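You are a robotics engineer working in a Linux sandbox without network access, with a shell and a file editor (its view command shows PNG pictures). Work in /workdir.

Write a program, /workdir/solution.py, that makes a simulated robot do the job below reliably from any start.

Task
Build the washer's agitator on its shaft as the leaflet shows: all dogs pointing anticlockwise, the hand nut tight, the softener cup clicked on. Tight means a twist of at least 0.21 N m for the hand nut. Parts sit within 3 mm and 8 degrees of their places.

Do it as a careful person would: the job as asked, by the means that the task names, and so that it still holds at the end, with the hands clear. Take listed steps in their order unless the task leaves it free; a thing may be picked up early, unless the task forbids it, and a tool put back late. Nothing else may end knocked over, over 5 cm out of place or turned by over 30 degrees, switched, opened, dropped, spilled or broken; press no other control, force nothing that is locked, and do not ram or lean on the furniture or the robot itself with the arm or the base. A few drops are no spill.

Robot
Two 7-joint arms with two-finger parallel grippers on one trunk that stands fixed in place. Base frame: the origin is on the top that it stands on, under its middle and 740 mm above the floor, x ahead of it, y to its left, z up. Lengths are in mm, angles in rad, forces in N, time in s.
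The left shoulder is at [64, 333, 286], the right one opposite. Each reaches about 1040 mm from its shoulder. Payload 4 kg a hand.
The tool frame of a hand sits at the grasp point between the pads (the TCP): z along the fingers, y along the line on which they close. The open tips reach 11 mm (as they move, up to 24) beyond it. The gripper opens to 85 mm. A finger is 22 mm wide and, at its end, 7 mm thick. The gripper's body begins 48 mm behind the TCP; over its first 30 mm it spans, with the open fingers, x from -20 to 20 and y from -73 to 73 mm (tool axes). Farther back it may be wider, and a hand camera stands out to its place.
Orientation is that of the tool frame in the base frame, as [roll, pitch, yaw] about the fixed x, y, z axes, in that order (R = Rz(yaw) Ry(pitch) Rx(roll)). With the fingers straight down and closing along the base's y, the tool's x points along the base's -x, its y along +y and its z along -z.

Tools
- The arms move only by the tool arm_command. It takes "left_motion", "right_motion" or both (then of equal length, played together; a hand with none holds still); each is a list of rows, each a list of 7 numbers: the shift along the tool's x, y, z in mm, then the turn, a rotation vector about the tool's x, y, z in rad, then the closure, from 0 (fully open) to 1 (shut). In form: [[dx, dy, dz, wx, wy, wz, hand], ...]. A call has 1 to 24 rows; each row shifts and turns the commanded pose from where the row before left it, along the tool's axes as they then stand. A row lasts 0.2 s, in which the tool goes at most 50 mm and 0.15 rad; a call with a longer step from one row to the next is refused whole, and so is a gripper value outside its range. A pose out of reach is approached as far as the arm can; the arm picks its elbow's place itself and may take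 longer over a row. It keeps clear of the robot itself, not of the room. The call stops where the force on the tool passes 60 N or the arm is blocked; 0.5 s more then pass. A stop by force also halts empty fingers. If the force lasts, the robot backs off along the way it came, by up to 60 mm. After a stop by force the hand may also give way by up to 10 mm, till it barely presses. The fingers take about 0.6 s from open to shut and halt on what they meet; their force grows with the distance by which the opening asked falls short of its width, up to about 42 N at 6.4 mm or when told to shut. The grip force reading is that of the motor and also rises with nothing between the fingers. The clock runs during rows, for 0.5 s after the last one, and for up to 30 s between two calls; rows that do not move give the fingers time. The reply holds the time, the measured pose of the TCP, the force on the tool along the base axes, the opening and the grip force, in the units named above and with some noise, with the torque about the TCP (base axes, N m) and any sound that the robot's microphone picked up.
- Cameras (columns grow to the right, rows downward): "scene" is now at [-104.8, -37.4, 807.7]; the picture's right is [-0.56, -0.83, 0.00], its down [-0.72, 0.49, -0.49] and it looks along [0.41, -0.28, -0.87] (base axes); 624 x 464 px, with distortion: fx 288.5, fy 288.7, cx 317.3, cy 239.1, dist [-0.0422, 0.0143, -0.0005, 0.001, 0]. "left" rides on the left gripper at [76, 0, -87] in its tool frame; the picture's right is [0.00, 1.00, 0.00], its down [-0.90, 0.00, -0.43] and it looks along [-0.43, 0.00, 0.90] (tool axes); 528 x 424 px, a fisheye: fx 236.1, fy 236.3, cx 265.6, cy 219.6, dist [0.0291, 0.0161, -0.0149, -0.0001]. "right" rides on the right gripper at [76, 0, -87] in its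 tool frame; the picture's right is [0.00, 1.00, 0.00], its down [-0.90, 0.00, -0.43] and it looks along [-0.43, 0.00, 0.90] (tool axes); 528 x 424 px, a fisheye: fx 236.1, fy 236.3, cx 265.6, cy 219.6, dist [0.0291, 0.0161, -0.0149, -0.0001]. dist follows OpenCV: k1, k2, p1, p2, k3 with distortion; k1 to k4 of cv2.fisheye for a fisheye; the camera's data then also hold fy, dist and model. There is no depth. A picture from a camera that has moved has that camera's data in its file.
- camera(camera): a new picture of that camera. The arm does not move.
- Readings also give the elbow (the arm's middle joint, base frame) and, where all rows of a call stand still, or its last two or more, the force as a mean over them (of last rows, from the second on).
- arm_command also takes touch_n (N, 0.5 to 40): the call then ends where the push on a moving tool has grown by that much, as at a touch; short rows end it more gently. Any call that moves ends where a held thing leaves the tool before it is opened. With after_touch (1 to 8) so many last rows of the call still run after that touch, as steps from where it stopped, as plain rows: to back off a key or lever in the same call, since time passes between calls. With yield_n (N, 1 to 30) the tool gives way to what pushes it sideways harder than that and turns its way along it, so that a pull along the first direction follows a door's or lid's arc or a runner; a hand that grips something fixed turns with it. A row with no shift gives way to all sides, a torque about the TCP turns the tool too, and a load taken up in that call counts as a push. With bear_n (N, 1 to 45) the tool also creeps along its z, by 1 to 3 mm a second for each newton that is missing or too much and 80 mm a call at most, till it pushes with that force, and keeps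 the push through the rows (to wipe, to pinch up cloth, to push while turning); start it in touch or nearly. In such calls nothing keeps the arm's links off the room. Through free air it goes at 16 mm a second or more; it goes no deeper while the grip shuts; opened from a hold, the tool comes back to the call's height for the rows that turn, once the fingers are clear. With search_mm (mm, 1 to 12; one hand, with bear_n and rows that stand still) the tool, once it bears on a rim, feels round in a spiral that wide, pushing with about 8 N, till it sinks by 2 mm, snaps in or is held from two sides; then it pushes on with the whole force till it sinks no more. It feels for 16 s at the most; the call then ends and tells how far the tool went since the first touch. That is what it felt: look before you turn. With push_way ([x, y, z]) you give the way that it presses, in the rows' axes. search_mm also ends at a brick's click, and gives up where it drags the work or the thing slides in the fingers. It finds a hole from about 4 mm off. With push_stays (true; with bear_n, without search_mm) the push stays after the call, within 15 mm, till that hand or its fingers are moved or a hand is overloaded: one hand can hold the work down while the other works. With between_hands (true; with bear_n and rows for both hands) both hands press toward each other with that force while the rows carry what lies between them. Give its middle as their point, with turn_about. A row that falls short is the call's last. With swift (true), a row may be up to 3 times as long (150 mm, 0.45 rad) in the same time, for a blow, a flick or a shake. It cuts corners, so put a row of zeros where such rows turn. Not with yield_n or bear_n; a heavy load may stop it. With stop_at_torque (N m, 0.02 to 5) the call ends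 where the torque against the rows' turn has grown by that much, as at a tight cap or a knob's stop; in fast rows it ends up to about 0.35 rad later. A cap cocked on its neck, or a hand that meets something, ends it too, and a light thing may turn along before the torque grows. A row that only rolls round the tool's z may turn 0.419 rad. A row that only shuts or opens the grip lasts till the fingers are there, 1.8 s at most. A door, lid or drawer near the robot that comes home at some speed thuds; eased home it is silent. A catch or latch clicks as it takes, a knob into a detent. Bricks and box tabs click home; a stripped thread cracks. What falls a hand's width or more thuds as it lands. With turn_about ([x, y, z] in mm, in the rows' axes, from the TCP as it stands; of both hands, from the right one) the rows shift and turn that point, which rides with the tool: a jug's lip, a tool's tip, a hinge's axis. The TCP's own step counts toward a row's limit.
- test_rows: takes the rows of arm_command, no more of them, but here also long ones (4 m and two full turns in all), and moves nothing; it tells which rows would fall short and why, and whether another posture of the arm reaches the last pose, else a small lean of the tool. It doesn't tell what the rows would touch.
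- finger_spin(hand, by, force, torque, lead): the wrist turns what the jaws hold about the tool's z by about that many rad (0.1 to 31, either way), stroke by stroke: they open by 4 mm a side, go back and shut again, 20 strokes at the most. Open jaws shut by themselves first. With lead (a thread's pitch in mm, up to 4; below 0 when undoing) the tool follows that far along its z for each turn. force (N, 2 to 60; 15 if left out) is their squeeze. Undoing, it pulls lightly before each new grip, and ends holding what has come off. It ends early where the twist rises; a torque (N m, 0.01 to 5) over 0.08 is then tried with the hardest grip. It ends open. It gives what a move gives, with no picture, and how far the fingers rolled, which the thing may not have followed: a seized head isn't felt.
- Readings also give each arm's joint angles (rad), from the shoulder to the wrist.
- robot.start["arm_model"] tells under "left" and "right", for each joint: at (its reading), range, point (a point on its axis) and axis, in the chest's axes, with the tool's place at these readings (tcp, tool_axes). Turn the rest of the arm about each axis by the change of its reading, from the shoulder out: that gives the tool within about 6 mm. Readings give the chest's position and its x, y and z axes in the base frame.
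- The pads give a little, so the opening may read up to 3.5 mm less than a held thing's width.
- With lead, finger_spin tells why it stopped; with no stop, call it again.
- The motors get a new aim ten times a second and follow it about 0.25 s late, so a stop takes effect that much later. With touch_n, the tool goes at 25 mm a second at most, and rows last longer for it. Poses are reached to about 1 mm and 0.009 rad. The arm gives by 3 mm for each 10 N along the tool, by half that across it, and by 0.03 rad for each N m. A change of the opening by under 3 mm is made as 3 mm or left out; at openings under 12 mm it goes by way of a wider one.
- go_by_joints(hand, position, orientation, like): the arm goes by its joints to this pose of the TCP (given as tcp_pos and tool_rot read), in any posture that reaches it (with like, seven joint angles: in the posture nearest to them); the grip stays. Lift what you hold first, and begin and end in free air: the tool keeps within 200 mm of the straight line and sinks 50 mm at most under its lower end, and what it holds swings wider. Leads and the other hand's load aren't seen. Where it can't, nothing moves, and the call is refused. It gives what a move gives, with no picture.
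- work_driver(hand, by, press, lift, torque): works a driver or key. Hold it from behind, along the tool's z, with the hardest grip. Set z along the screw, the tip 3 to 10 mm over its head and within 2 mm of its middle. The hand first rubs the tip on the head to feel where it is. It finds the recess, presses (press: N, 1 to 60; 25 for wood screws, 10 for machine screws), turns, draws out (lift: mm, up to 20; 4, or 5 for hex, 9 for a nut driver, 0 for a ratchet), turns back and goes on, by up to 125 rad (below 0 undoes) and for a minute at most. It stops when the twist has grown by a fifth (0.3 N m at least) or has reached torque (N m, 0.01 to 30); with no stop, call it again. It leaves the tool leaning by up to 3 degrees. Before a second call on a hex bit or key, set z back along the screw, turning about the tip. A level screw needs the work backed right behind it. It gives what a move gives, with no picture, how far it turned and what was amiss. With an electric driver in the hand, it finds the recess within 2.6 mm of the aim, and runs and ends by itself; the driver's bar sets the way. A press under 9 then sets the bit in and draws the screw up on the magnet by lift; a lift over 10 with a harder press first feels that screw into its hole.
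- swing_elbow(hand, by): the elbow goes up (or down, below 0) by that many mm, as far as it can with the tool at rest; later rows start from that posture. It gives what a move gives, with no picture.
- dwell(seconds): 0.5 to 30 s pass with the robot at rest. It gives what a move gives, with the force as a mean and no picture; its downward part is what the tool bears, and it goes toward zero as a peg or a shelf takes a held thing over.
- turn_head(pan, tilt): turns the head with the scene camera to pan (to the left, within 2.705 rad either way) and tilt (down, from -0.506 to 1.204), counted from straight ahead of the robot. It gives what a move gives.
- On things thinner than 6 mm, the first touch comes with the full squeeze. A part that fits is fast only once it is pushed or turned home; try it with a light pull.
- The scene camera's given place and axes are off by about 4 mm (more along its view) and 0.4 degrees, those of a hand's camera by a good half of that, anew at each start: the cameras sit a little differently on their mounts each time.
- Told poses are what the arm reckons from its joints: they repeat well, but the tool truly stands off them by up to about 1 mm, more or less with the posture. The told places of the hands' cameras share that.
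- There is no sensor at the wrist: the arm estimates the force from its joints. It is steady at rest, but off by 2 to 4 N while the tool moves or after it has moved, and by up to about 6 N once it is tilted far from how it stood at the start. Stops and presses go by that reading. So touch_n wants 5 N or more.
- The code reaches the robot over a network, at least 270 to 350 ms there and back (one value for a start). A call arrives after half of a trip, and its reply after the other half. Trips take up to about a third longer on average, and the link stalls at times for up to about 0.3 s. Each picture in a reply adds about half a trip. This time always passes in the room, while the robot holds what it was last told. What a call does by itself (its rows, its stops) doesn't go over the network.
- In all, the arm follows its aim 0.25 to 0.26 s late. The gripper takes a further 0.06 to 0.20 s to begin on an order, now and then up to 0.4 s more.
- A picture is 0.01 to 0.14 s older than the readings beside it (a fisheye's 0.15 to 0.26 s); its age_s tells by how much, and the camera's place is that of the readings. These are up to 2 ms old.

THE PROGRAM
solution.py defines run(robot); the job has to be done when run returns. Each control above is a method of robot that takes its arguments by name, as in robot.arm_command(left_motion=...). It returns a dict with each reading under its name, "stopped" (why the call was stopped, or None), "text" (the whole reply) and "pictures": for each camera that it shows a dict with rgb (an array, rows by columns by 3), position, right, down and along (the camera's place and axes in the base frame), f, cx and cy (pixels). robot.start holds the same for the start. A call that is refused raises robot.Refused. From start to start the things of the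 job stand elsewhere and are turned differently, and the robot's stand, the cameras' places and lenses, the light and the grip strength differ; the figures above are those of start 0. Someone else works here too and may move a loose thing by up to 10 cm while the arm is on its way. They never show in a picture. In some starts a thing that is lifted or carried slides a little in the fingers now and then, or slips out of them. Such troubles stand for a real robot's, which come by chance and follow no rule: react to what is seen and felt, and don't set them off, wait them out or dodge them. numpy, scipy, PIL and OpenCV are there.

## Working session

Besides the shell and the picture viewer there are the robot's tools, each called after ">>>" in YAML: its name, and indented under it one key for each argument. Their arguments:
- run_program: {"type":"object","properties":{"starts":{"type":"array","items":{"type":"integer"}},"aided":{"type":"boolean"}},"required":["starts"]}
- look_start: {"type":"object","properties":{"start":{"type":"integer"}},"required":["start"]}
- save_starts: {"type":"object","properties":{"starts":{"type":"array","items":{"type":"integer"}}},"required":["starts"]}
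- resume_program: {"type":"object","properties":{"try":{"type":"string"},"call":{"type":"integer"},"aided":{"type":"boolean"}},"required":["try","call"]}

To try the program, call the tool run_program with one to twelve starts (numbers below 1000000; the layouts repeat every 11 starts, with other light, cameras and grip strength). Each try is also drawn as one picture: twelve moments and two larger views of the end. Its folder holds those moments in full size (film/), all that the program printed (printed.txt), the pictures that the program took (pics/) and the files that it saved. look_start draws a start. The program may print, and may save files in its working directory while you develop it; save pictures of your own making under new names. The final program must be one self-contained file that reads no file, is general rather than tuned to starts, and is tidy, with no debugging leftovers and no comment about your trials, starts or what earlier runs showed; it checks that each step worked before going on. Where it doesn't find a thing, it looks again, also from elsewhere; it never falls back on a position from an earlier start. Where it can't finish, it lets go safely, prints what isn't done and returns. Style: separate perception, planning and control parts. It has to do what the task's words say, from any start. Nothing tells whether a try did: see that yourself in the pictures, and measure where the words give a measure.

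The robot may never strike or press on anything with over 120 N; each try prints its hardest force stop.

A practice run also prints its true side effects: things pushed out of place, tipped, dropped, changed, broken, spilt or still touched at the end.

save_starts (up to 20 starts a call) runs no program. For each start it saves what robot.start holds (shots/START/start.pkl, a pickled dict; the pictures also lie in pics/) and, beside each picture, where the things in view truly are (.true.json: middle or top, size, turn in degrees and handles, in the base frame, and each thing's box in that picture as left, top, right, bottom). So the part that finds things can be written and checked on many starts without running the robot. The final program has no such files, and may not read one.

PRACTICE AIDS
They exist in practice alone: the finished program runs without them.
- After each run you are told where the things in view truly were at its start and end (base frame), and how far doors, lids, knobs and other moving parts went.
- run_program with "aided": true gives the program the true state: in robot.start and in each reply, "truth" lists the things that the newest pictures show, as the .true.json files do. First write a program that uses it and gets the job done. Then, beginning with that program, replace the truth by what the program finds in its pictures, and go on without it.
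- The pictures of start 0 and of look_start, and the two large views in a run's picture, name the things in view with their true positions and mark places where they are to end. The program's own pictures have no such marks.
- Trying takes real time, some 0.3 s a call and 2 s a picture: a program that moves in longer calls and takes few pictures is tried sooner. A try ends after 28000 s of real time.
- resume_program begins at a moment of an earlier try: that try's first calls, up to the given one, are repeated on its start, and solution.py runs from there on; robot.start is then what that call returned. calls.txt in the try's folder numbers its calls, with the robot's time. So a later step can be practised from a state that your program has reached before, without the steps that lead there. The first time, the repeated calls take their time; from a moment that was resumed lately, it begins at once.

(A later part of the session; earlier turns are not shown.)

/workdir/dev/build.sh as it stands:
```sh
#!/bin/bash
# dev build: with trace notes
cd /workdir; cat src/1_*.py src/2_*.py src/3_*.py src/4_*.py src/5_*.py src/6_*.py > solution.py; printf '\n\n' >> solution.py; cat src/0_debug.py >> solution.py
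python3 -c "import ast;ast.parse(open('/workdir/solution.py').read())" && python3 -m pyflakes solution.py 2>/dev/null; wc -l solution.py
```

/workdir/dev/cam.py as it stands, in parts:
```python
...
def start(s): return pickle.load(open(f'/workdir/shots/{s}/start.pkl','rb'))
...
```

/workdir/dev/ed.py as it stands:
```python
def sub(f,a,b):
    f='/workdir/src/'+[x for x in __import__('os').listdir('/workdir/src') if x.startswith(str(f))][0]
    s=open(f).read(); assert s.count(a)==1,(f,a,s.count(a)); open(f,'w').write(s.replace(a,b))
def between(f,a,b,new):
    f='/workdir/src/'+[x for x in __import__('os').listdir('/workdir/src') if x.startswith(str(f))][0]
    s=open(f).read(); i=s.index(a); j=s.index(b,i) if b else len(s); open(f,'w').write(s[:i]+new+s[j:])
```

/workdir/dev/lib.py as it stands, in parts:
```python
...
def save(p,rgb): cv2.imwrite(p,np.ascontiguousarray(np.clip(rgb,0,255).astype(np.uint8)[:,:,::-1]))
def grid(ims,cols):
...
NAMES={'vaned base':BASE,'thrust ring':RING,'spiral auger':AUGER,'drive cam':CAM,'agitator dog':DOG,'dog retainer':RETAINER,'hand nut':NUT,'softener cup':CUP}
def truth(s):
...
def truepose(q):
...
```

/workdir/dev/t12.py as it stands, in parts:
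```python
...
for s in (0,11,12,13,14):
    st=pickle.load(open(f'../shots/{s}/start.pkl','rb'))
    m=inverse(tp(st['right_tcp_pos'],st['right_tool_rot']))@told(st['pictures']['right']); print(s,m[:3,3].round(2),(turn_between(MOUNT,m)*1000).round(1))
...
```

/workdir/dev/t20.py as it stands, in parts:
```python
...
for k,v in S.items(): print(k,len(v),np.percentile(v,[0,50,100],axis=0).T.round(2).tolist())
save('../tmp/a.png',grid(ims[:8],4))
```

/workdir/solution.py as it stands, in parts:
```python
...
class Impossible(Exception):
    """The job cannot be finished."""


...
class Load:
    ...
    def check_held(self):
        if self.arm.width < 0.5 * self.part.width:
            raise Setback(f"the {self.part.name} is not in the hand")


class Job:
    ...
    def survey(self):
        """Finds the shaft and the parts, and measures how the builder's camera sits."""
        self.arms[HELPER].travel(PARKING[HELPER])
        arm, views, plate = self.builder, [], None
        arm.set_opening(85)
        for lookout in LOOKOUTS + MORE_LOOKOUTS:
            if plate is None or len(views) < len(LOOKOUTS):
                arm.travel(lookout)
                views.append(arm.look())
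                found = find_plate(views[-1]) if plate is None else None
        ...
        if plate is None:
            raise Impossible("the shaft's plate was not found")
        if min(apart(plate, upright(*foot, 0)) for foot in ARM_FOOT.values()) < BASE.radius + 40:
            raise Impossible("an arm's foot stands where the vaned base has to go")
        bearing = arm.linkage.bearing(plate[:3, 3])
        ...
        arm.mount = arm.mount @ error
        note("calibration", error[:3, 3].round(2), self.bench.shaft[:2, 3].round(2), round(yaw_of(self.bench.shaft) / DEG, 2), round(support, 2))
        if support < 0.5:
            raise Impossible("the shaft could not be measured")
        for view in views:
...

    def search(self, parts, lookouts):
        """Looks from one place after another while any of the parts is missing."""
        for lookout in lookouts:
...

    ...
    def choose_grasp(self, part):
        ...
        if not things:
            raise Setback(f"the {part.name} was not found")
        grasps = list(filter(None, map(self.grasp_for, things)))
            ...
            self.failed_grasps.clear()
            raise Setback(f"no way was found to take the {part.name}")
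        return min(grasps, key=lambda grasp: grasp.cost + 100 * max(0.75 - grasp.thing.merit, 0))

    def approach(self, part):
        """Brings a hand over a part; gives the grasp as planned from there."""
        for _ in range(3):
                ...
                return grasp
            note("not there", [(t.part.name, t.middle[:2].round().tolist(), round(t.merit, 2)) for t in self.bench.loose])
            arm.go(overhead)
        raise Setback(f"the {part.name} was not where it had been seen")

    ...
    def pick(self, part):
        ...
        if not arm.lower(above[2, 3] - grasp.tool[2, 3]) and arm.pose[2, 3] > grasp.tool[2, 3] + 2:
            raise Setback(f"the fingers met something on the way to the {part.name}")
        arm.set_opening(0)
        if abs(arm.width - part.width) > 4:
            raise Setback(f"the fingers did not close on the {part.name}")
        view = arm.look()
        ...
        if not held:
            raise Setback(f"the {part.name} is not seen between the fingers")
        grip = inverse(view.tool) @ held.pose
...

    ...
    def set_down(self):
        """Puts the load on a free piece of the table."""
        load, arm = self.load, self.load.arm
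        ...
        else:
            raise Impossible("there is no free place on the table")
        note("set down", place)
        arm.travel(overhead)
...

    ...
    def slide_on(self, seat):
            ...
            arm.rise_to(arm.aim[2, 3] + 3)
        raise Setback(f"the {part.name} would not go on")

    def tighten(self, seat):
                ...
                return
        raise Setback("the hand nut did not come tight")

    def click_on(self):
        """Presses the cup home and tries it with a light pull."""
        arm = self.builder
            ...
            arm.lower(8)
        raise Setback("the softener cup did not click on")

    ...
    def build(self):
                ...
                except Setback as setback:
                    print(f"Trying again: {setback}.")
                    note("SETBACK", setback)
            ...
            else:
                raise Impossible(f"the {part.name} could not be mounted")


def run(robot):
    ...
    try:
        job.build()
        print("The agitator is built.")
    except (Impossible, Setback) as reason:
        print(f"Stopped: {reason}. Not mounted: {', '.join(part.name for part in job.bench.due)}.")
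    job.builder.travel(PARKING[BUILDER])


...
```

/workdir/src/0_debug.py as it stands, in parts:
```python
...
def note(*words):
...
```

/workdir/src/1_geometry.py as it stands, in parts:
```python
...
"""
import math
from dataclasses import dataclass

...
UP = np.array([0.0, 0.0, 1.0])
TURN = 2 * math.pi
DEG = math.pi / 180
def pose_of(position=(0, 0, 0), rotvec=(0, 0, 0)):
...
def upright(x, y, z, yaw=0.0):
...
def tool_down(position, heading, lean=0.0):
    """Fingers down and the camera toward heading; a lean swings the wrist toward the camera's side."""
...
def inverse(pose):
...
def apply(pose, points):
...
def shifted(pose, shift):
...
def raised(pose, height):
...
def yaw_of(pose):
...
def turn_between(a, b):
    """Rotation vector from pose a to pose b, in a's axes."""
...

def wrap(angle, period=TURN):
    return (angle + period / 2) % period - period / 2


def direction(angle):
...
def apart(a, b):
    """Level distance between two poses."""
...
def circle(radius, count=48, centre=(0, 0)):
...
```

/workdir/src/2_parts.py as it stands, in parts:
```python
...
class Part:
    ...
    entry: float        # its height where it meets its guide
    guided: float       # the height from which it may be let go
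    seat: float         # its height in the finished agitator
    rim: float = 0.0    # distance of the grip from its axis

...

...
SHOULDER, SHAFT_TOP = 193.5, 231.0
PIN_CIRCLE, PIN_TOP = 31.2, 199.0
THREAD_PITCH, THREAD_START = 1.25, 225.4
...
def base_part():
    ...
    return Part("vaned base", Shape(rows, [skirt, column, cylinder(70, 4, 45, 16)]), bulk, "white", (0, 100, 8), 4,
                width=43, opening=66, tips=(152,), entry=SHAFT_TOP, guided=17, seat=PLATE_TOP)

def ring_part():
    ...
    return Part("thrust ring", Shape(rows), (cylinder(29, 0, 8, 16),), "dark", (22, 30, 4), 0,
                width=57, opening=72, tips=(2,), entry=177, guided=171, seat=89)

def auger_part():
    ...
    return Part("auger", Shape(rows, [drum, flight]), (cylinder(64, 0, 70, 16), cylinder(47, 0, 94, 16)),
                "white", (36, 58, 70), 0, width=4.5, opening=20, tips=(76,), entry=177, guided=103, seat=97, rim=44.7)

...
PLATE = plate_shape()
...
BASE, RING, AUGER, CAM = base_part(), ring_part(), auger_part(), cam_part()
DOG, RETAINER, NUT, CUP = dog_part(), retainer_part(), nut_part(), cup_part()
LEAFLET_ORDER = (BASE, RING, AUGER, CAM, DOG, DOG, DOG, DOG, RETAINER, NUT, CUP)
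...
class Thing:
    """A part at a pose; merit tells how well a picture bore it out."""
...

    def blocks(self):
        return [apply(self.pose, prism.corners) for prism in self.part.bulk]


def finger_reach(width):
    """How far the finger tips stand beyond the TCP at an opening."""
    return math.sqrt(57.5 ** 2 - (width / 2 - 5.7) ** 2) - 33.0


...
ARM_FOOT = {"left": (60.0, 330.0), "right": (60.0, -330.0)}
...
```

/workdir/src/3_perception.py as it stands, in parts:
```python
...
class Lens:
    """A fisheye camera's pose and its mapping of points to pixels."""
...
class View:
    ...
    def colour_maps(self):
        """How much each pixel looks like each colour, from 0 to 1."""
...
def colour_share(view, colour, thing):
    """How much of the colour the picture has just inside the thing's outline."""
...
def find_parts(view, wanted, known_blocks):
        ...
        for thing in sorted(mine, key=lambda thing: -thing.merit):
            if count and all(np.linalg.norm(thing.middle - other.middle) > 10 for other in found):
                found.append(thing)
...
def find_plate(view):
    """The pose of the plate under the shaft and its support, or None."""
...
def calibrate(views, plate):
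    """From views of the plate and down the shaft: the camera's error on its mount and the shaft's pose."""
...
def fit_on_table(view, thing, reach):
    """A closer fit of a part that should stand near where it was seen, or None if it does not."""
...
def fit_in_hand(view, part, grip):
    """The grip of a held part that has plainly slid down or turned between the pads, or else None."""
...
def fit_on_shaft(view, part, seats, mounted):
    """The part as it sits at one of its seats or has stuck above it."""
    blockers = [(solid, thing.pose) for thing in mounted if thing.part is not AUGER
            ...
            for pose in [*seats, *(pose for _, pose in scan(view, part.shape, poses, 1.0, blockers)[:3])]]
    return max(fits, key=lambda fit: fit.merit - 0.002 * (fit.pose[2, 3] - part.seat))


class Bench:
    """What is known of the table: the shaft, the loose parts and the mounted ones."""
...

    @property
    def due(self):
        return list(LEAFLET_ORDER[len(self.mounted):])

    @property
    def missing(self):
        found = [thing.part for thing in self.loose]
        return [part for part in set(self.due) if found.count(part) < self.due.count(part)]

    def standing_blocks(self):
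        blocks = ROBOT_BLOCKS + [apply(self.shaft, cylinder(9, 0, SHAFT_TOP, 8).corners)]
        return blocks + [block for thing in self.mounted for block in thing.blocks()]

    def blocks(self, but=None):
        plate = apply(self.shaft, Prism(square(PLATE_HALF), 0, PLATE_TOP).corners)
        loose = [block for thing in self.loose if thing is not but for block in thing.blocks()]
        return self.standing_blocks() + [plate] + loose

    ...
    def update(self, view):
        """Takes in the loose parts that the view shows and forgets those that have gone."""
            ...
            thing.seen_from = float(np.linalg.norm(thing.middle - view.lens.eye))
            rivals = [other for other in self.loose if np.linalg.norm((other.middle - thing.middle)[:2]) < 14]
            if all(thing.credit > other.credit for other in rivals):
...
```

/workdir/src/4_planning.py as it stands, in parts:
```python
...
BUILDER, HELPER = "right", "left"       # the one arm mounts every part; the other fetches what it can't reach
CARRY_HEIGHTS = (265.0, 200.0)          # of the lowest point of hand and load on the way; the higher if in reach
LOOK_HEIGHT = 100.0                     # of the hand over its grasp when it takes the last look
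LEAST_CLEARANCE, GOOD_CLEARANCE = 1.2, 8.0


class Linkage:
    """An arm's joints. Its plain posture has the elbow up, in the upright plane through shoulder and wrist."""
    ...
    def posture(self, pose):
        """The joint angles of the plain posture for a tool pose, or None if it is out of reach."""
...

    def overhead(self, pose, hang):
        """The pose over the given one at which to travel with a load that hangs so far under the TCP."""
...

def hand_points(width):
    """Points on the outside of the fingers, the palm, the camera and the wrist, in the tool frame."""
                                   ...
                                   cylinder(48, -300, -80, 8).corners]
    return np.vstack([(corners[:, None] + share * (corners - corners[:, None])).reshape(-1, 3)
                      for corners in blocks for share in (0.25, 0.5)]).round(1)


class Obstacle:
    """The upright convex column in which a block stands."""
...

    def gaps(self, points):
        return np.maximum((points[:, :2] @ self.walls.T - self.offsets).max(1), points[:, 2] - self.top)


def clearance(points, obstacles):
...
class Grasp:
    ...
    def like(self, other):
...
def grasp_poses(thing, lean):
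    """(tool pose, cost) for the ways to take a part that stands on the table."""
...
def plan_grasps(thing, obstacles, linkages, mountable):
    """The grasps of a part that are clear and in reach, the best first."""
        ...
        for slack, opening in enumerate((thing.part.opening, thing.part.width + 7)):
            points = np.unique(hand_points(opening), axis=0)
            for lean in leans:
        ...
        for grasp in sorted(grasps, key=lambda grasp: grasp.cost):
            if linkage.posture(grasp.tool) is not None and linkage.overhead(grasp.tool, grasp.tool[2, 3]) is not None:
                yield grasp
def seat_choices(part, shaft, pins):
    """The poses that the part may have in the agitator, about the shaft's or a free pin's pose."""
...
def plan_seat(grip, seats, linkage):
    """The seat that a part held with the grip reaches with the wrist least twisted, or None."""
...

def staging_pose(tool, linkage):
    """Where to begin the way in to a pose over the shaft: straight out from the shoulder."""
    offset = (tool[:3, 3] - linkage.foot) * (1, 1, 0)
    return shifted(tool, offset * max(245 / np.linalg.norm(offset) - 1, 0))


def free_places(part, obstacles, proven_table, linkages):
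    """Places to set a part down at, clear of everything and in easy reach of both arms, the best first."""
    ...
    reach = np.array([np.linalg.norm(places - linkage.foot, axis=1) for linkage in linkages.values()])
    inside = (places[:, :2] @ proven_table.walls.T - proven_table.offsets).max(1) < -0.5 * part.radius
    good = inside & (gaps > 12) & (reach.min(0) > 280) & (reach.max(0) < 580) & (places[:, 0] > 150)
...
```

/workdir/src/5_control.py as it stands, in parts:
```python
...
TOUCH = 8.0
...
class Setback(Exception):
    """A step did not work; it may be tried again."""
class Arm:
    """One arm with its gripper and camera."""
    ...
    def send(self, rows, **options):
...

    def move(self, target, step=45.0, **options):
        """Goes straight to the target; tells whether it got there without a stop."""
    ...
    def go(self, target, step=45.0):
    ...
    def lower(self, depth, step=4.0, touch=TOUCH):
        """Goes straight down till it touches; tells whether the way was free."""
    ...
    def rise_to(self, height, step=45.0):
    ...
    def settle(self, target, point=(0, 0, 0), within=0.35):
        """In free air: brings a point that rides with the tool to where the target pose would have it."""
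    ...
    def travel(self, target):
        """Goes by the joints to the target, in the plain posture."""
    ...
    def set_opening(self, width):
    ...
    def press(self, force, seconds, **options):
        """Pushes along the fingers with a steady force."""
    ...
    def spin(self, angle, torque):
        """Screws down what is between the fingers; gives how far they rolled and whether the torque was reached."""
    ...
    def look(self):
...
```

```bash
cd /workdir/dev; cp -r ../src ../tmp/src_v1; python3 - <<'E'
from ed import *
# ---- geometry
sub(1,'''def wrap(angle''','''def steps_between(a, b, length, angle=0.14):
    """Evenly spaced poses on the straight way from a to b, the last being b."""
    shift, turn = b[:3, 3] - a[:3, 3], turn_between(a, b)
    count = max(1, math.ceil(np.linalg.norm(shift) / length), math.ceil(np.linalg.norm(turn) / angle))
    return [shifted(a, share * shift) @ pose_of(rotvec=share * turn) for share in np.arange(1, count + 1) / count]


def wrap(angle''')
# ---- parts
sub(2,'''    guided: float       # the height from which it may be let go
''','''    guided: float       # the height under which its guide holds it
''')
sub(2,'guided=17,','guided=25,')
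sub(2,'guided=103,','guided=106,')
sub(2,'guided=171,','guided=173,')
sub(2,'''    @property
    def middle(self):
        return (self.corners.min''','''    @property
    def filling(self):
        """Points throughout its bulk."""
        return np.vstack([self.corners * (share, share, 1) for share in (0, 0.35, 0.7, 1)])

    @property
    def middle(self):
        return (self.corners.min''')
sub(2,'''    def blocks(self):
        return [apply(self.pose, prism.corners) for prism in self.part.bulk]
''','''    def blocks(self):
        return [apply(self.pose, prism.corners) for prism in self.part.bulk]

    def overlaps(self, other):
        """Whether the two would take up the same piece of the table."""
        outlines = [cv2.convexHull(np.vstack(thing.blocks())[:, :2].astype(np.float32)) for thing in (self, other)]
        return cv2.intersectConvexConvex(*outlines)[0] > 0.2 * min(map(cv2.contourArea, outlines))
''')
# ---- perception
sub(3,'''all(np.linalg.norm(thing.middle - other.middle) > 10 for other in found):''','''not any(thing.overlaps(other) for other in found):''')
sub(3,'''if np.linalg.norm((other.middle - thing.middle)[:2]) < 14]''','''if thing.overlaps(other)]''')
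sub(3,'''"""The part as it sits at one of its seats or has stuck above it."""''','''"""The part as it sits at one of its seats or has stuck above it, or None."""''')
sub(3,'''    return max(fits, key=lambda fit: fit.merit - 0.002 * (fit.pose[2, 3] - part.seat))
''','''    colour = view.colour_maps()[part.colour]
    fits = [fit for fit in fits if fit.merit > 0.55 and colour_share(view, colour, fit) > 0.12]
    return max(fits, key=lambda fit: fit.merit - 0.002 * fit.pose[2, 3], default=None)
''')
# ---- planning
sub(4,'''CARRY_HEIGHTS = (265.0, 200.0)          # of the lowest point of hand and load on the way; the higher if in reach
''','''TRAVEL_HEIGHTS = (320.0, 260.0, 200.0)  # of an empty hand on its way; the highest that is in reach
CARRY_HEIGHT, CARRY_MARGIN = 35.0, 15.0  # a load's least distance from the table and from things on it
SWING_RADIUS = 245.0                    # the least distance from the arm's foot at which the hand swings round it
''')
between(4,'    def overhead(self','def hand_points','''    def overhead(self, pose):
        """The pose over the given one to which an empty hand travels, or None."""
        poses = (raised(pose, height - pose[2, 3]) for height in TRAVEL_HEIGHTS)
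        return next((pose for pose in poses if self.posture(pose) is not None), None)


''')
sub(4,'''    return np.vstack([(corners[:, None] + share * (corners - corners[:, None])).reshape(-1, 3)
                      for corners in blocks for share in (0.25, 0.5)]).round(1)
''','''    points = [corners[:, None] + share * (corners - corners[:, None]) for corners in blocks for share in (0.25, 0.5)]
    return np.unique(np.vstack([each.reshape(-1, 3) for each in points]).round(1), axis=0)
''')
sub(4,'points = np.unique(hand_points(opening), axis=0)','points = hand_points(opening)')
sub(4,'''    def gaps(self, points):
        return np.maximum((points[:, :2] @ self.walls.T - self.offsets).max(1), points[:, 2] - self.top)
''','''    def level_gaps(self, points):
        return (points[:, :2] @ self.walls.T - self.offsets).max(1)

    def gaps(self, points):
        return np.maximum(self.level_gaps(points), points[:, 2] - self.top)
''')
sub(4,'linkage.overhead(grasp.tool, grasp.tool[2, 3])','linkage.overhead(grasp.tool)')
sub(4,'offset * max(245 /','offset * max(SWING_RADIUS /')
sub(4,'''(places[:, :2] @ proven_table.walls.T - proven_table.offsets).max(1) <''','proven_table.level_gaps(places) <')
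sub(4,'''def free_places(''','''def swing(start, goal, linkage, bulge):
    """Tool poses on an arc round the arm's foot; the way to a goal near the foot ends straight inward."""
    end = staging_pose(goal, linkage)
    bearings = [linkage.bearing(pose[:3, 3]) for pose in (start, end)]
    radii = [apart(pose, pose_of(linkage.foot)) for pose in (start, end)]
    twists = [wrap(yaw_of(pose) - bearing) for pose, bearing in zip((start, end), bearings)]
    sweep = bearings[1] - bearings[0]
    turn = sweep + twists[1] - twists[0]
    tipping = turn_between(upright(0, 0, 0, turn) @ start, end)
    length = math.hypot(sweep * max(radii), radii[1] - radii[0]) + abs(bulge)
    count = math.ceil(max(length / 20, abs(turn) / 0.13, np.linalg.norm(tipping) / 0.1, 1))
    poses = []
    for share in np.linspace(0, 1, count + 1):
        radius = np.interp(share, (0, 1), radii) + bulge * math.sin(math.pi * share)
        pose = upright(0, 0, 0, share * turn) @ start @ pose_of(rotvec=share * tipping)
        pose[:3, 3] = linkage.foot + max(radius, min(*radii, SWING_RADIUS)) * direction(bearings[0] + share * sweep)
        poses.append(pose)
    return poses + steps_between(raised(end, -end[2, 3]), raised(goal, -goal[2, 3]), 20)


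def plan_carry(start, goal, points, obstacles, proven_table, linkage):
    """A way from over start to over goal for the points of hand and load: low, and over the table.

    What is too tall to pass over can only be avoided.
    """
    low = [obstacle for obstacle in obstacles if obstacle.top < TRAVEL_HEIGHTS[0]]
    tall = [obstacle for obstacle in obstacles if obstacle not in low]
    ways = []
    for bulge in (0, -120, -60, 60, 120):
        poses, heights = swing(start, goal, linkage, bulge), []
        for pose in poses:
            placed = apply(pose, points)
            floors = [(obstacle.level_gaps(placed) < CARRY_MARGIN) * (obstacle.top + CARRY_MARGIN) for obstacle in low]
            heights.append((np.maximum(np.max(floors, 0), CARRY_HEIGHT) - placed[:, 2]).max())
        heights = [max(heights[max(i - 1, 0):i + 2]) for i in range(len(poses))]
        poses = [raised(pose, height) for pose, height in zip(poses, heights)]
        places = np.array([pose[:3, 3] for pose in poses])
        hazard = places[:, 2] + 3 * np.maximum(proven_table.level_gaps(places) + 30, 0)
        hazard += [200 * max(10 - clearance(apply(pose, points), tall), 0) for pose in poses]
        ways.append((hazard[1:] @ np.linalg.norm(np.diff(places, axis=0), axis=1), poses))
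    ways = [poses for _, poses in sorted(ways, key=lambda way: way[0])]
    return next((poses for poses in ways if all(linkage.posture(pose) is not None for pose in poses[::4])), ways[0])


def free_places(''')
# ---- control
between(5,'    def move(self','    def go(','''    def follow(self, path, step, **options):
        """Goes through the poses in straight lines; tells whether it got to the last without a stop."""
        poses = [self.aim]
        for target in path:
            poses += steps_between(poses[-1], target, step)
        rows = [[*(inverse(a) @ b)[:3, 3], *turn_between(a, b)] for a, b in zip(poses, poses[1:])]
        if all(self.send(rows[i:i + 24], **options) for i in range(0, len(rows), 24)):
            self.aim = path[-1]
            return np.linalg.norm(self.pose[:3, 3] - self.aim[:3, 3]) < 8
        self.aim = self.pose
        if "left the tool" in self.reading["stopped"]:
            raise Setback("the part slipped out of the fingers")
        if "row's line" in self.reading["text"]:
            line = [pose for a, b in zip(poses, poses[1:]) for pose in steps_between(a, b, 0.2)]
            self.aim = min(line, key=lambda pose: np.linalg.norm(pose[:3, 3] - self.pose[:3, 3]))
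        return False

    def move(self, target, step=45.0, **options):
        return self.follow([target], step, **options)

''')
E
cat > ../src/6_job.py <<'E'


# ======================================================================================================
# The job
# ======================================================================================================

TRIES = 6
NUT_TORQUE = 0.45
HEIGHT_TOLERANCE, DOG_TOLERANCE = 3.5, 3.5 * DEG
PARKING = {"left": tool_down((300, 600, 400), 45 * DEG), "right": tool_down((330, -580, 420), -45 * DEG)}
LOOKOUTS = [tool_down(position, heading * DEG) for position, heading in (
    ((250, -200, 400), 15), ((200, 80, 400), 20), ((210, -540, 400), -20))]
MORE_LOOKOUTS = [tool_down(position, heading * DEG) for position, heading in (
    ((330, -400, 380), -10), ((340, -60, 380), 45), ((230, 130, 380), 90), ((130, -60, 400), 110),
    ((120, -560, 420), -70))]
# Shifts and turns with which a part that has stuck is tried again.
JIGGLES = [(0, 0, 0)] + [(*radius * direction(k * 2.4)[:2], (-1) ** k * radius * 2.5 * DEG)
                         for k, radius in enumerate(0.5 * np.sqrt(np.arange(1, 19)))]


class Impossible(Exception):
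    """The job cannot be finished."""


@dataclass(eq=False)
class Load:
    """A part in a hand, with its pose in the tool frame."""
    arm: Arm
    part: Part
    grip: np.ndarray

    @property
    def pose(self):
        return self.arm.pose @ self.grip

    @property
    def held(self):
        return self.arm.width > 0.5 * self.part.width

    def tool_for(self, pose):
        return pose @ inverse(self.grip)

    def check_held(self):
        if not self.held:
            raise Setback(f"the {self.part.name} is not in the hand")


class Job:
    def __init__(self, robot):
        self.robot = robot
        self.arms = {side: Arm(robot, side) for side in (BUILDER, HELPER)}
        self.builder = self.arms[BUILDER]
        self.linkages = {side: arm.linkage for side, arm in self.arms.items()}
        self.bench = Bench()
        self.load = None
        self.failed_grasps = []

    # ---- finding things

    def survey(self):
        """Finds the shaft and the parts, and measures how the builder's camera sits."""
        self.arms[HELPER].travel(PARKING[HELPER])
        arm, views, plate = self.builder, [], None
        arm.set_opening(85)
        for lookout in LOOKOUTS + MORE_LOOKOUTS:
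            if plate is None or len(views) < len(LOOKOUTS):
                arm.travel(lookout)
                views.append(arm.look())
                found = find_plate(views[-1]) if plate is None else None
                plate = found[0] if found and found[1] > 0.6 else plate
        if plate is None:
            raise Impossible("the shaft's plate was not found")
        if min(apart(plate, upright(*foot, 0)) for foot in ARM_FOOT.values()) < BASE.radius + 40:
            raise Impossible("an arm's foot stands where the vaned base has to go")
        self.bench.shaft = plate
        close_views = list(self.shaft_views(260, (-75, 76), (-75, 0), (0, 0), (75, 0), (75, 76)))
        self.leave_shaft()
        error, self.bench.shaft, support = calibrate(views + close_views, plate)
        arm.mount = arm.mount @ error
        note("calibration", error[:3, 3].round(2), self.bench.shaft[:2, 3].round(2), round(yaw_of(self.bench.shaft) / DEG, 2), round(support, 2))
        if support < 0.5:
            raise Impossible("the shaft could not be measured")
        for view in views:
            view.lens = Lens(view.lens.picture, view.tool @ arm.mount)
            self.bench.update(view)
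        self.search(self.bench.due, MORE_LOOKOUTS)
        note("map", [(t.part.name, t.middle[:2].round().tolist(), round(t.merit, 2)) for t in self.bench.loose])

    def shaft_views(self, height, *stands):
        """Pictures of the shaft from above, each with a twist of the wrist in degrees and a step back from it."""
        arm, shaft = self.builder, self.bench.shaft[:3, 3]
        for twist, back in stands:
            heading = arm.linkage.bearing(shaft) + twist * DEG
            self.go_over_shaft(tool_down(shaft + UP * height - back * direction(heading), heading))
            yield arm.look()

    def go_over_shaft(self, tool):
        """Brings the builder's empty hand to a pose above the agitator."""
        arm = self.builder
        self.make_way_for(arm)
        arm.rise_to(tool[2, 3])
        if apart(arm.aim, tool) > 130 or np.linalg.norm(turn_between(arm.aim, tool)) > 1.7:
            self.leave_shaft()
            arm.travel(staging_pose(raised(tool, max(TRAVEL_HEIGHTS[0] - tool[2, 3], 0)), arm.linkage))
        arm.go(raised(tool, max(arm.aim[2, 3] - tool[2, 3], 0)))
        arm.go(tool)

    def leave_shaft(self):
        arm = self.builder
        if apart(arm.aim, self.bench.shaft) < 130:
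            arm.rise_to(TRAVEL_HEIGHTS[0])
            arm.go(staging_pose(arm.aim, arm.linkage))

    def search(self, parts, lookouts):
        """Looks from one place after another while any of the parts is missing."""
        for lookout in lookouts:
            if set(parts) & set(self.bench.missing):
                self.make_way_for(self.builder)
                self.builder.travel(lookout)
                self.bench.update(self.builder.look())
                note("searched", [(t.part.name, t.middle[:2].round().tolist(), round(t.merit, 2)) for t in self.bench.loose])

    # ---- taking parts

    def seats(self, part):
        return seat_choices(part, self.bench.shaft, self.bench.free_pins() if part is DOG else ())

    def seat_for(self, part, grip):
        return plan_seat(grip, self.seats(part), self.builder.linkage)

    def grasp_for(self, thing):
        obstacles = [Obstacle(block) for block in self.bench.blocks(but=thing)]
        grasps = plan_grasps(thing, obstacles, self.linkages, lambda grip: self.seat_for(thing.part, grip) is not None)
        return next((grasp for grasp in grasps if not any(grasp.like(failed) for failed in self.failed_grasps)), None)

    def choose_grasp(self, part):
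        self.search([part], LOOKOUTS + MORE_LOOKOUTS)
        things = [thing for thing in self.bench.loose if thing.part is part]
        if not things:
            raise Setback(f"the {part.name} was not found")
        grasps = list(filter(None, map(self.grasp_for, things)))
        if not grasps:
            self.failed_grasps.clear()
            raise Setback(f"no way was found to take the {part.name}")
        return min(grasps, key=lambda grasp: grasp.cost + 100 * max(0.8 - grasp.thing.merit, 0))

    def approach(self, part):
        """Brings a hand over a part; gives the grasp as planned from there."""
        self.leave_shaft()
        for _ in range(TRIES):
            planned = self.choose_grasp(part)
            arm = self.arms[planned.side]
            note("approach", part.name, planned.side, planned.tool[:3, 3].round(1), round(yaw_of(planned.tool) / DEG), round(planned.cost, 1), planned.for_mounting)
            self.make_way_for(arm)
            self.failed_grasps.append(planned)
            overhead = arm.linkage.overhead(planned.tool)
            arm.travel(overhead)
            arm.set_opening(planned.opening)
            arm.go(raised(planned.tool, LOOK_HEIGHT))
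            self.failed_grasps.remove(planned)
            planned.thing.seen_from = 1000
            self.bench.update(arm.look())
            near = [thing for thing in self.bench.loose if thing.part is part and thing.seen_from < 400
                    and np.linalg.norm(thing.middle - planned.thing.middle) < 14]
            grasp = self.grasp_for(near[0]) if near else None
            if grasp and grasp.side == planned.side:
                if np.linalg.norm(turn_between(planned.tool, grasp.tool)) > 0.3:
                    arm.go(overhead)
                    arm.travel(arm.linkage.overhead(grasp.tool))
                return grasp
            note("not there", [(t.part.name, t.middle[:2].round().tolist(), round(t.merit, 2)) for t in self.bench.loose])
            self.bench.forget(planned.thing)
            arm.go(overhead)
        raise Setback(f"the {part.name} was not where it had been seen")

    def make_way_for(self, arm):
        for other in self.arms.values():
            if other is not arm and apart(other.aim, PARKING[other.side]) > 10:
                other.rise_to(TRAVEL_HEIGHTS[1])
                other.travel(PARKING[other.side])

    def close_on(self, arm, part, tool, opening):
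        """Comes down round a part and shuts the fingers on it."""
        above = raised(tool, part.height - part.tips[0] + 12)
        arm.set_opening(opening)
        arm.go(raised(tool, arm.aim[2, 3] - tool[2, 3]))
        arm.move(above, 12, touch_n=TOUCH)
        arm.settle(above, within=0.6)
        if not arm.lower(above[2, 3] - tool[2, 3]) and arm.pose[2, 3] > tool[2, 3] + 2:
            raise Setback(f"the fingers met something on the way to the {part.name}")
        arm.set_opening(0)
        if abs(arm.width - part.width) > 4:
            raise Setback(f"the fingers did not close on the {part.name}")

    def pick(self, part):
        """Takes a part off the table; tells whether it is held so that it can be mounted."""
        grasp = self.approach(part)
        arm, thing = self.arms[grasp.side], grasp.thing
        self.failed_grasps.append(grasp)
        self.close_on(arm, part, grasp.tool, grasp.opening)
        view = arm.look()
        held = fit_on_table(view, thing, 8)
        if not held:
            raise Setback(f"the {part.name} is not seen between the fingers")
        self.load = Load(arm, part, inverse(view.tool) @ held.pose)
        note("grip", part.name, self.load.grip[:3, 3].round(2), round(yaw_of(self.load.grip) / DEG, 1), round(held.merit, 2), "moved", (held.pose - thing.pose)[:2, 3].round(2))
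        self.bench.forget(thing)
        self.failed_grasps.remove(grasp)
        arm.go(raised(arm.aim, 20), 10)
        self.load.check_held()
        return grasp.for_mounting and self.seat_for(part, self.load.grip) is not None

    def fetch(self, part):
        """Gets the part into the builder's hand, by way of a better place if need be."""
        for _ in range(TRIES):
            if self.pick(part):
                return
            self.set_down()
        raise Setback(f"the {part.name} could not be taken the right way")

    def carry(self, goal):
        """Brings the load over a pose."""
        load, arm = self.load, self.load.arm
        points = np.vstack([hand_points(arm.width), apply(load.grip, load.part.filling)])
        obstacles = [Obstacle(block) for block in self.bench.blocks()]
        path = plan_carry(arm.aim, load.tool_for(goal), points, obstacles, Obstacle(self.bench.table), arm.linkage)
        note("carry", [round(p[2, 3]) for p in path])
        if not arm.follow(path, 22):
            raise Setback(f"the arm was stopped while it carried the {load.part.name}")
        load.check_held()

    def recheck_grip(self):
        """Looks at the load and allows for a slide in the fingers; tells whether there was one."""
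        load = self.load
        grip = fit_in_hand(load.arm.look(), load.part, load.grip)
        note("recheck", None if grip is None else ((grip - load.grip)[:3, 3].round(1), (turn_between(load.grip, grip) / DEG).round(1)))
        if grip is not None:
            load.grip = grip
        return grip is not None

    def set_down(self):
        """Puts the load on a free piece of the table."""
        load, arm = self.load, self.load.arm
        obstacles = [Obstacle(block) for block in self.bench.blocks()]
        for place in free_places(load.part, obstacles, Obstacle(self.bench.table), self.linkages):
            pose = upright(*place, arm.linkage.bearing(place) - yaw_of(load.tool_for(np.eye(4))))
            tool = load.tool_for(pose)
            if arm.linkage.overhead(tool) is not None and arm.linkage.posture(tool) is not None:
                break
        else:
            raise Impossible("there is no free place on the table")
        note("set down", place)
        self.carry(pose)
        arm.go(raised(tool, 20), 20)
        arm.lower(23, 3)
        self.bench.loose.append(Thing(load.part, pose, seen_from=1000))
        self.let_go(load.part.opening)
        arm.go(arm.linkage.overhead(tool))

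    def let_go(self, opening):
        self.load.arm.set_opening(opening)
        self.load = None

    # ---- mounting parts

    def slide_on(self, seat, height):
        """Lowers the load from a height along its guide, shifting it a little wherever it sticks."""
        load, arm, part = self.load, self.builder, self.load.part
        for count, (dx, dy, turn) in enumerate(JIGGLES):
            above = shifted(seat, (dx, dy, height - part.seat)) @ upright(0, 0, 0, turn * (part.symmetry == 4))
            arm.go(load.tool_for(above), 15)
            arm.settle(load.tool_for(above), load.grip[:3, 3])
            load.check_held()
            lowest = max(part.seat - 2, SHAFT_TOP - 45 - (arm.pose - load.pose)[2, 3])
            free = arm.lower(height - lowest, 4, 12)
            home = (THREAD_START if part is NUT else part.seat) + HEIGHT_TOLERANCE
            note("lowered", part.name, (load.pose - seat)[:3, 3].round(1), round(load.pose[2, 3], 1), free)
            if not free and load.pose[2, 3] > home and count % 6 == 0:
                self.recheck_grip()
            height = load.pose[2, 3]
            if free or height < home or (count > 1 and height < part.guided):
                return
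            height += 3
            arm.rise_to(arm.aim[2, 3] + 3)
        raise Setback(f"the {part.name} would not go on")

    def tighten(self, seat):
        """Screws the nut down from where it rests on the thread."""
        arm = self.builder
        arm.press(5, 0.6)
        height, hold = self.load.pose[2, 3], NUT.tips[0] + finger_reach(NUT.width)
        self.let_go(NUT.width + 10)
        for _ in range(TRIES):
            arm.go(tool_down(seat[:3, 3] + UP * (max(height, NUT.seat) - NUT.seat + hold), yaw_of(arm.aim)))
            angle, tight = arm.spin(20, NUT_TORQUE)
            note("spin", angle, tight)
            height -= angle / TURN * THREAD_PITCH
            if tight:
                return
        raise Setback("the hand nut did not come tight")

    def click_on(self):
        """Presses the cup home and tries it with a light pull."""
        arm = self.builder
        for force in (22, 35):
            arm.press(force, 1.6)
            if not arm.move(raised(arm.aim, 6), 1, touch_n=TOUCH):
                return
            arm.lower(8)
        raise Setback("the softener cup did not click on")

    def put_on(self, seat, height):
        """Slides the load to its seat, fastens it if it has a fastening, and lets go."""
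        part, arm = self.load.part, self.builder
        self.slide_on(seat, height)
        if part is NUT:
            self.tighten(seat)
        else:
            if part is CUP:
                self.click_on()
            self.let_go(part.width + (5 if part is DOG else 10))
        arm.rise_to(max(arm.aim[2, 3] + 45, SHAFT_TOP + 45), 20)

    def take_again(self, thing, seat):
        """Takes hold of a part that is on its guide but not as it should be."""
        part, arm = thing.part, self.builder
        tool = plan_regrasp(thing, arm.linkage)
        note("take again", part.name, (thing.pose - seat)[:3, 3].round(1), round(wrap(yaw_of(thing.pose) - yaw_of(seat)) / DEG, 1))
        self.go_over_shaft(raised(tool, max(SHAFT_TOP + 45 - tool[2, 3], 45)))
        self.close_on(arm, part, tool, min(part.opening, part.width + 9))
        self.load = Load(arm, part, inverse(arm.pose) @ thing.pose)

    def find_on_shaft(self, part, seats):
        """Looks for a part on or over one of the seats, first from where the hand is; gives it and the seat."""
        seats = seats if part.symmetry == 1 else seats[:1]
        height = max(SHAFT_TOP + 45, part.seat + part.height + 45)
        views = self.shaft_views(height, (-75, 76), (0, 0), (75, 76))
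        if apart(self.builder.aim, self.bench.shaft) < 50:
            views = itertools.chain([self.builder.look()], views)
        for view in views:
            thing = fit_on_shaft(view, part, seats, self.bench.mounted)
            if thing:
                seat = nearest_seat(thing, seats)
                note("confirm", part.name, (thing.pose - seat)[:3, 3].round(1), round(wrap(yaw_of(thing.pose) - yaw_of(seat)) / DEG, 1), round(thing.merit, 2))
                return thing, seat
            note("not on shaft", part.name)
        return None, None

    def add(self, part):
        """Mounts a part; after a setback it goes on from wherever the part then is."""
        thing = seat = None
        for _ in range(TRIES):
            seats, fastened = self.seats(part), False
            try:
                if thing:
                    self.take_again(thing, seat)
                    self.put_on(seat, thing.pose[2, 3] + 1.5)
                else:
                    self.fetch(part)
                    seat = self.seat_for(part, self.load.grip)
                    self.carry(seat)
                    self.put_on(seat, part.entry + 4)
                fastened = True
            except Setback as setback:
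                print(f"Trying again: {setback}.")
                note("SETBACK", setback)
                if not self.recover() and not thing:
                    continue
            thing, seat = self.find_on_shaft(part, [seat] if fastened else seats)
            if thing and is_seated(thing, seat) and (fastened or part not in (NUT, CUP)):
                self.bench.mounted.append(thing)
                return
        raise Impossible(f"the {part.name} could not be mounted")

    def true_up_dogs(self):
        """Turns back any dog that has swung on its pin."""
        for _ in range(TRIES):
            dogs = [thing for thing in self.bench.mounted if thing.part is DOG]
            views = list(self.shaft_views(SHAFT_TOP + 45, (-75, 76)))
            swung = []
            for dog in dogs:
                seat = nearest_seat(dog, [raised(pin, DOG.seat) for pin in self.bench.pins()])
                fit = fit_on_shaft(views[0], DOG, [seat], [thing for thing in self.bench.mounted if thing is not dog])
                note("dog check", fit and ((fit.pose - seat)[:3, 3].round(1), round(wrap(yaw_of(fit.pose) - yaw_of(seat)) / DEG, 1), round(fit.merit, 2)), round(yaw_of(seat) / DEG))
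                if fit and not is_seated(fit, seat):
                    swung.append((fit, seat))
            if not swung:
                return
            for fit, seat in swung:
                self.take_again(fit, seat)
                self.put_on(seat, fit.pose[2, 3] + 1.5)

    # ---- the whole

    def recover(self):
        """Gets the hands empty and up after a setback; tells whether a part was lost near the shaft."""
        load = self.load
        if load and load.held:
            try:
                if apart(load.pose, self.bench.shaft) < 50:
                    load.arm.rise_to(load.arm.pose[2, 3] + SHAFT_TOP + CARRY_MARGIN - load.pose[2, 3], 15)
                self.set_down()
            except Setback as setback:
                print(f"While putting the {load.part.name} back: {setback}.")
        lost, self.load = self.load and self.load.pose, None
        for arm in self.arms.values():
            if arm.closure == 1:
                arm.set_opening(arm.width + 12)
            if arm.aim[2, 3] < TRAVEL_HEIGHTS[1]:
                arm.rise_to(TRAVEL_HEIGHTS[1] + 20, 20)
                self.bench.update(arm.look())
        return lost is not None and apart(lost, self.bench.shaft) < 60

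    def build(self):
        self.survey()
        for part in LEAFLET_ORDER:
            if part is RETAINER:
                self.true_up_dogs()
            self.add(part)
        self.leave_shaft()


def run(robot):
    job = Job(robot)
    try:
        job.build()
        print("The agitator is built.")
    except (Impossible, Setback) as reason:
        print(f"Stopped: {reason}. Not mounted: {', '.join(part.name for part in job.bench.due)}.")
    job.builder.travel(PARKING[BUILDER])
E
python3 - <<'E'
from ed import *
sub(1,'import math\n','import itertools\nimport math\n')
sub(3,'''    def standing_blocks(self):''','''    @property
    def table(self):
        """Points that are known to lie on the table."""
        return np.vstack([apply(self.shaft, PLATE.points), *self.places_seen])

    def pins(self):
        cam = next(thing for thing in self.mounted if thing.part is CAM).pose
        return [upright(*self.shaft[:2, 3], 0, yaw_of(cam) + k * TURN / 4) @ pose_of((PIN_CIRCLE, 0, 0))
                for k in range(4)]

    def free_pins(self):
        return [pin for pin in self.pins() if all(apart(pin, thing.pose) > 10 for thing in self.mounted)]

    def forget(self, thing):
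        self.loose = [other for other in self.loose if other is not thing]

    def standing_blocks(self):''')
sub(4,'''def staging_pose(''','''def nearest_seat(thing, seats):
    """The seat that a part on the shaft is to go to, turned like the part as far as its symmetry allows."""
    seat = min(seats, key=lambda seat: apart(seat, thing.pose))
    turn = wrap(yaw_of(thing.pose) - yaw_of(seat))
    return seat @ upright(0, 0, 0, turn - (wrap(turn, TURN / thing.part.symmetry) if thing.part.symmetry else 0))


def is_seated(thing, seat):
    swung = thing.part is DOG and abs(wrap(yaw_of(thing.pose) - yaw_of(seat))) > DOG_TOLERANCE
    return not swung and thing.pose[2, 3] - seat[2, 3] < HEIGHT_TOLERANCE


def plan_regrasp(thing, linkage):
    """The tool pose in which to take hold of a part on the shaft."""
    bearing = linkage.bearing(thing.pose[:3, 3])
    return min(grasp_poses(thing, 0), key=lambda choice: choice[1] + abs(wrap(yaw_of(choice[0]) - bearing)))[0]


def staging_pose(''')
sub(6,'HEIGHT_TOLERANCE, DOG_TOLERANCE = 3.5, 3.5 * DEG\n','')
sub(4,'LEAST_CLEARANCE, GOOD_CLEARANCE = 1.2, 8.0\n','LEAST_CLEARANCE, GOOD_CLEARANCE = 1.2, 8.0\nHEIGHT_TOLERANCE, DOG_TOLERANCE = 3.5, 3.5 * DEG\n')
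E
./build.sh
cat > t24.py <<'E'
from lib import *
# carry paths offline
import matplotlib; matplotlib.use('Agg'); import matplotlib.pyplot as plt
fig,ax=plt.subplots(2,3,figsize=(16,11))
for a,s in zip(ax.flat,(0,1,2,3,7,10)):
    st=pickle.load(open(f'../shots/{s}/start.pkl','rb')); LK={k:Linkage(st,k) for k in('right','left')}
    b=Bench(); b.shaft=upright(200,-250,0); b.loose=[Thing(NAMES[q['name']],truepose(q)) for q in truth(s)]; b.places_seen=[t.middle for t in b.loose]
    for blk in b.blocks(): o=Obstacle(blk).outline; a.fill(-o[:,1],o[:,0],alpha=.15,color='k')
    for part in LEAFLET_ORDER:
        th=[t for t in b.loose if t.part is part][0]; seats=seat_choices(part,b.shaft,b.free_pins() if part is DOG else ())
        g=next(plan_grasps(th,[Obstacle(x) for x in b.blocks(but=th)],LK,lambda grip:plan_seat(grip,seats,LK['right']) is not None),None)
        b.forget(th)
        if g is None or not g.for_mounting: print(s,part.name,'relay'); b.mounted.append(Thing(part,seats[0])); continue
        grip=inverse(g.tool)@th.pose; seat=plan_seat(grip,seats,LK['right']); t0=time.time()
        pts=np.vstack([hand_points(part.width),apply(grip,part.filling)])
        path=plan_carry(g.tool,seat@inverse(grip),pts,[Obstacle(x) for x in b.blocks()],Obstacle(b.table),LK['right'])
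        P=np.array([(p@grip)[:3,3] for p in path]); a.scatter(-P[:,1],P[:,0],c=P[:,2],vmin=30,vmax=260,s=9,cmap='jet'); a.plot(-P[:,1],P[:,0],lw=.4,color='k')
        if s==0: print(part.name,round(time.time()-t0,1),len(pts),P[:,2].round().astype(int).tolist())
        b.mounted.append(Thing(part,seat))
    a.set_aspect('equal')
plt.tight_layout(); plt.savefig('../tmp/a.png',dpi=80)
E
python3 t24.py
```

```text
1611 solution.pyTraceback (most recent call last):
  File "/workdir/dev/t24.py", line 3, in <module>
    import matplotlib; matplotlib.use('Agg'); import matplotlib.pyplot as plt
    ^^^^^^^^^^^^^^^^^
ModuleNotFoundError: No module named 'matplotlib'
```

```bash
cd /workdir/dev; python3 - <<'E'
s=open('t24.py').read()
s=s.replace("import matplotlib; matplotlib.use('Agg'); import matplotlib.pyplot as plt\nfig,ax=plt.subplots(2,3,figsize=(16,11))\nfor a,s in zip(ax.flat,(0,1,2,3,7,10)):","ims=[]; px=lambda P:np.c_[(330-P[:,1])*.55,(500-P[:,0])*.55].round().astype(np.int32)\nfor s in (0,1,2,3,7,10):\n    a=np.full((330,600,3),255,np.uint8); ims.append(a)")
s=s.replace("a.fill(-o[:,1],o[:,0],alpha=.15,color='k')","cv2.polylines(a,[px(o)],True,(120,120,120))")
s=s.replace("a.scatter(-P[:,1],P[:,0],c=P[:,2],vmin=30,vmax=260,s=9,cmap='jet'); a.plot(-P[:,1],P[:,0],lw=.4,color='k')","cv2.polylines(a,[px(P)],False,(0,0,0)); [cv2.circle(a,tuple(map(int,q)),3,tuple(map(int,cv2.applyColorMap(np.uint8([[min(z,255)]]),cv2.COLORMAP_JET)[0,0,::-1])),-1) for q,z in zip(px(P),P[:,2])]")
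s=s.replace("    a.set_aspect('equal')\nplt.tight_layout(); plt.savefig('../tmp/a.png',dpi=80)","save('../tmp/a.png',grid(ims,2))")
open('t24.py','w').write(s)
E
python3 t24.py
```

```text
vaned base 0.5 1586 [35, 35, 35, 35, 35, 35, 35, 35, 35, 35, 35, 35, 35, 35, 35, 35, 35, 35, 35, 35, 35, 35, 35, 35, 246, 246, 246, 246, 246, 246, 246, 246, 246, 246, 246, 246, 246, 255, 255]
thrust ring 0.3 1074 [35, 35, 35, 35, 59, 77, 77, 77, 95, 95, 95, 95, 144, 246, 246, 246, 246, 246]
auger 0.3 1202 [35, 35, 59, 59, 77, 77, 95, 95, 107, 112, 192, 246, 246, 246, 246, 246, 246, 246, 246]
drive cam 0.2 1202 [35, 35, 35, 35, 59, 59, 77, 182, 206, 206, 246, 246, 246, 246, 246, 246]
dog 0.4 1082 [35, 35, 35, 35, 35, 35, 35, 35, 35, 35, 35, 35, 35, 35, 35, 35, 35, 35, 35, 35, 35, 49, 68, 68, 92, 92, 136, 140, 140, 196, 216, 216, 246, 246, 246]
dog 0.2 1082 [35, 35, 35, 35, 35, 35, 35, 68, 68, 108, 140, 140, 164, 172, 182, 206, 216, 236, 236]
dog 0.4 1082 [35, 35, 35, 35, 40, 40, 40, 40, 35, 35, 35, 35, 35, 35, 35, 35, 35, 35, 35, 35, 35, 35, 35, 35, 49, 83, 119, 140, 140, 153, 182, 182, 216, 216, 246, 246, 246, 246, 246]
dog 0.3 1082 [35, 35, 35, 35, 35, 35, 35, 35, 35, 35, 35, 35, 35, 35, 35, 35, 59, 59, 68, 102, 129, 140, 174, 182, 196, 207, 216, 236, 236]
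retainer 0.4 1202 [35, 35, 35, 35, 35, 35, 35, 35, 35, 35, 35, 59, 59, 59, 77, 77, 77, 77, 182, 182, 182, 206, 206, 206, 216, 216, 216, 216, 216, 216, 246, 246, 246, 246, 246]
hand nut 0.2 1074 [35, 35, 35, 35, 59, 74, 98, 182, 182, 220, 220, 246, 246, 246, 246]
softener cup 0.3 1202 [35, 35, 35, 35, 35, 35, 35, 35, 35, 35, 35, 35, 35, 59, 77, 77, 182, 220, 220, 250, 250, 250, 250, 250, 250]
2 dog relay
```

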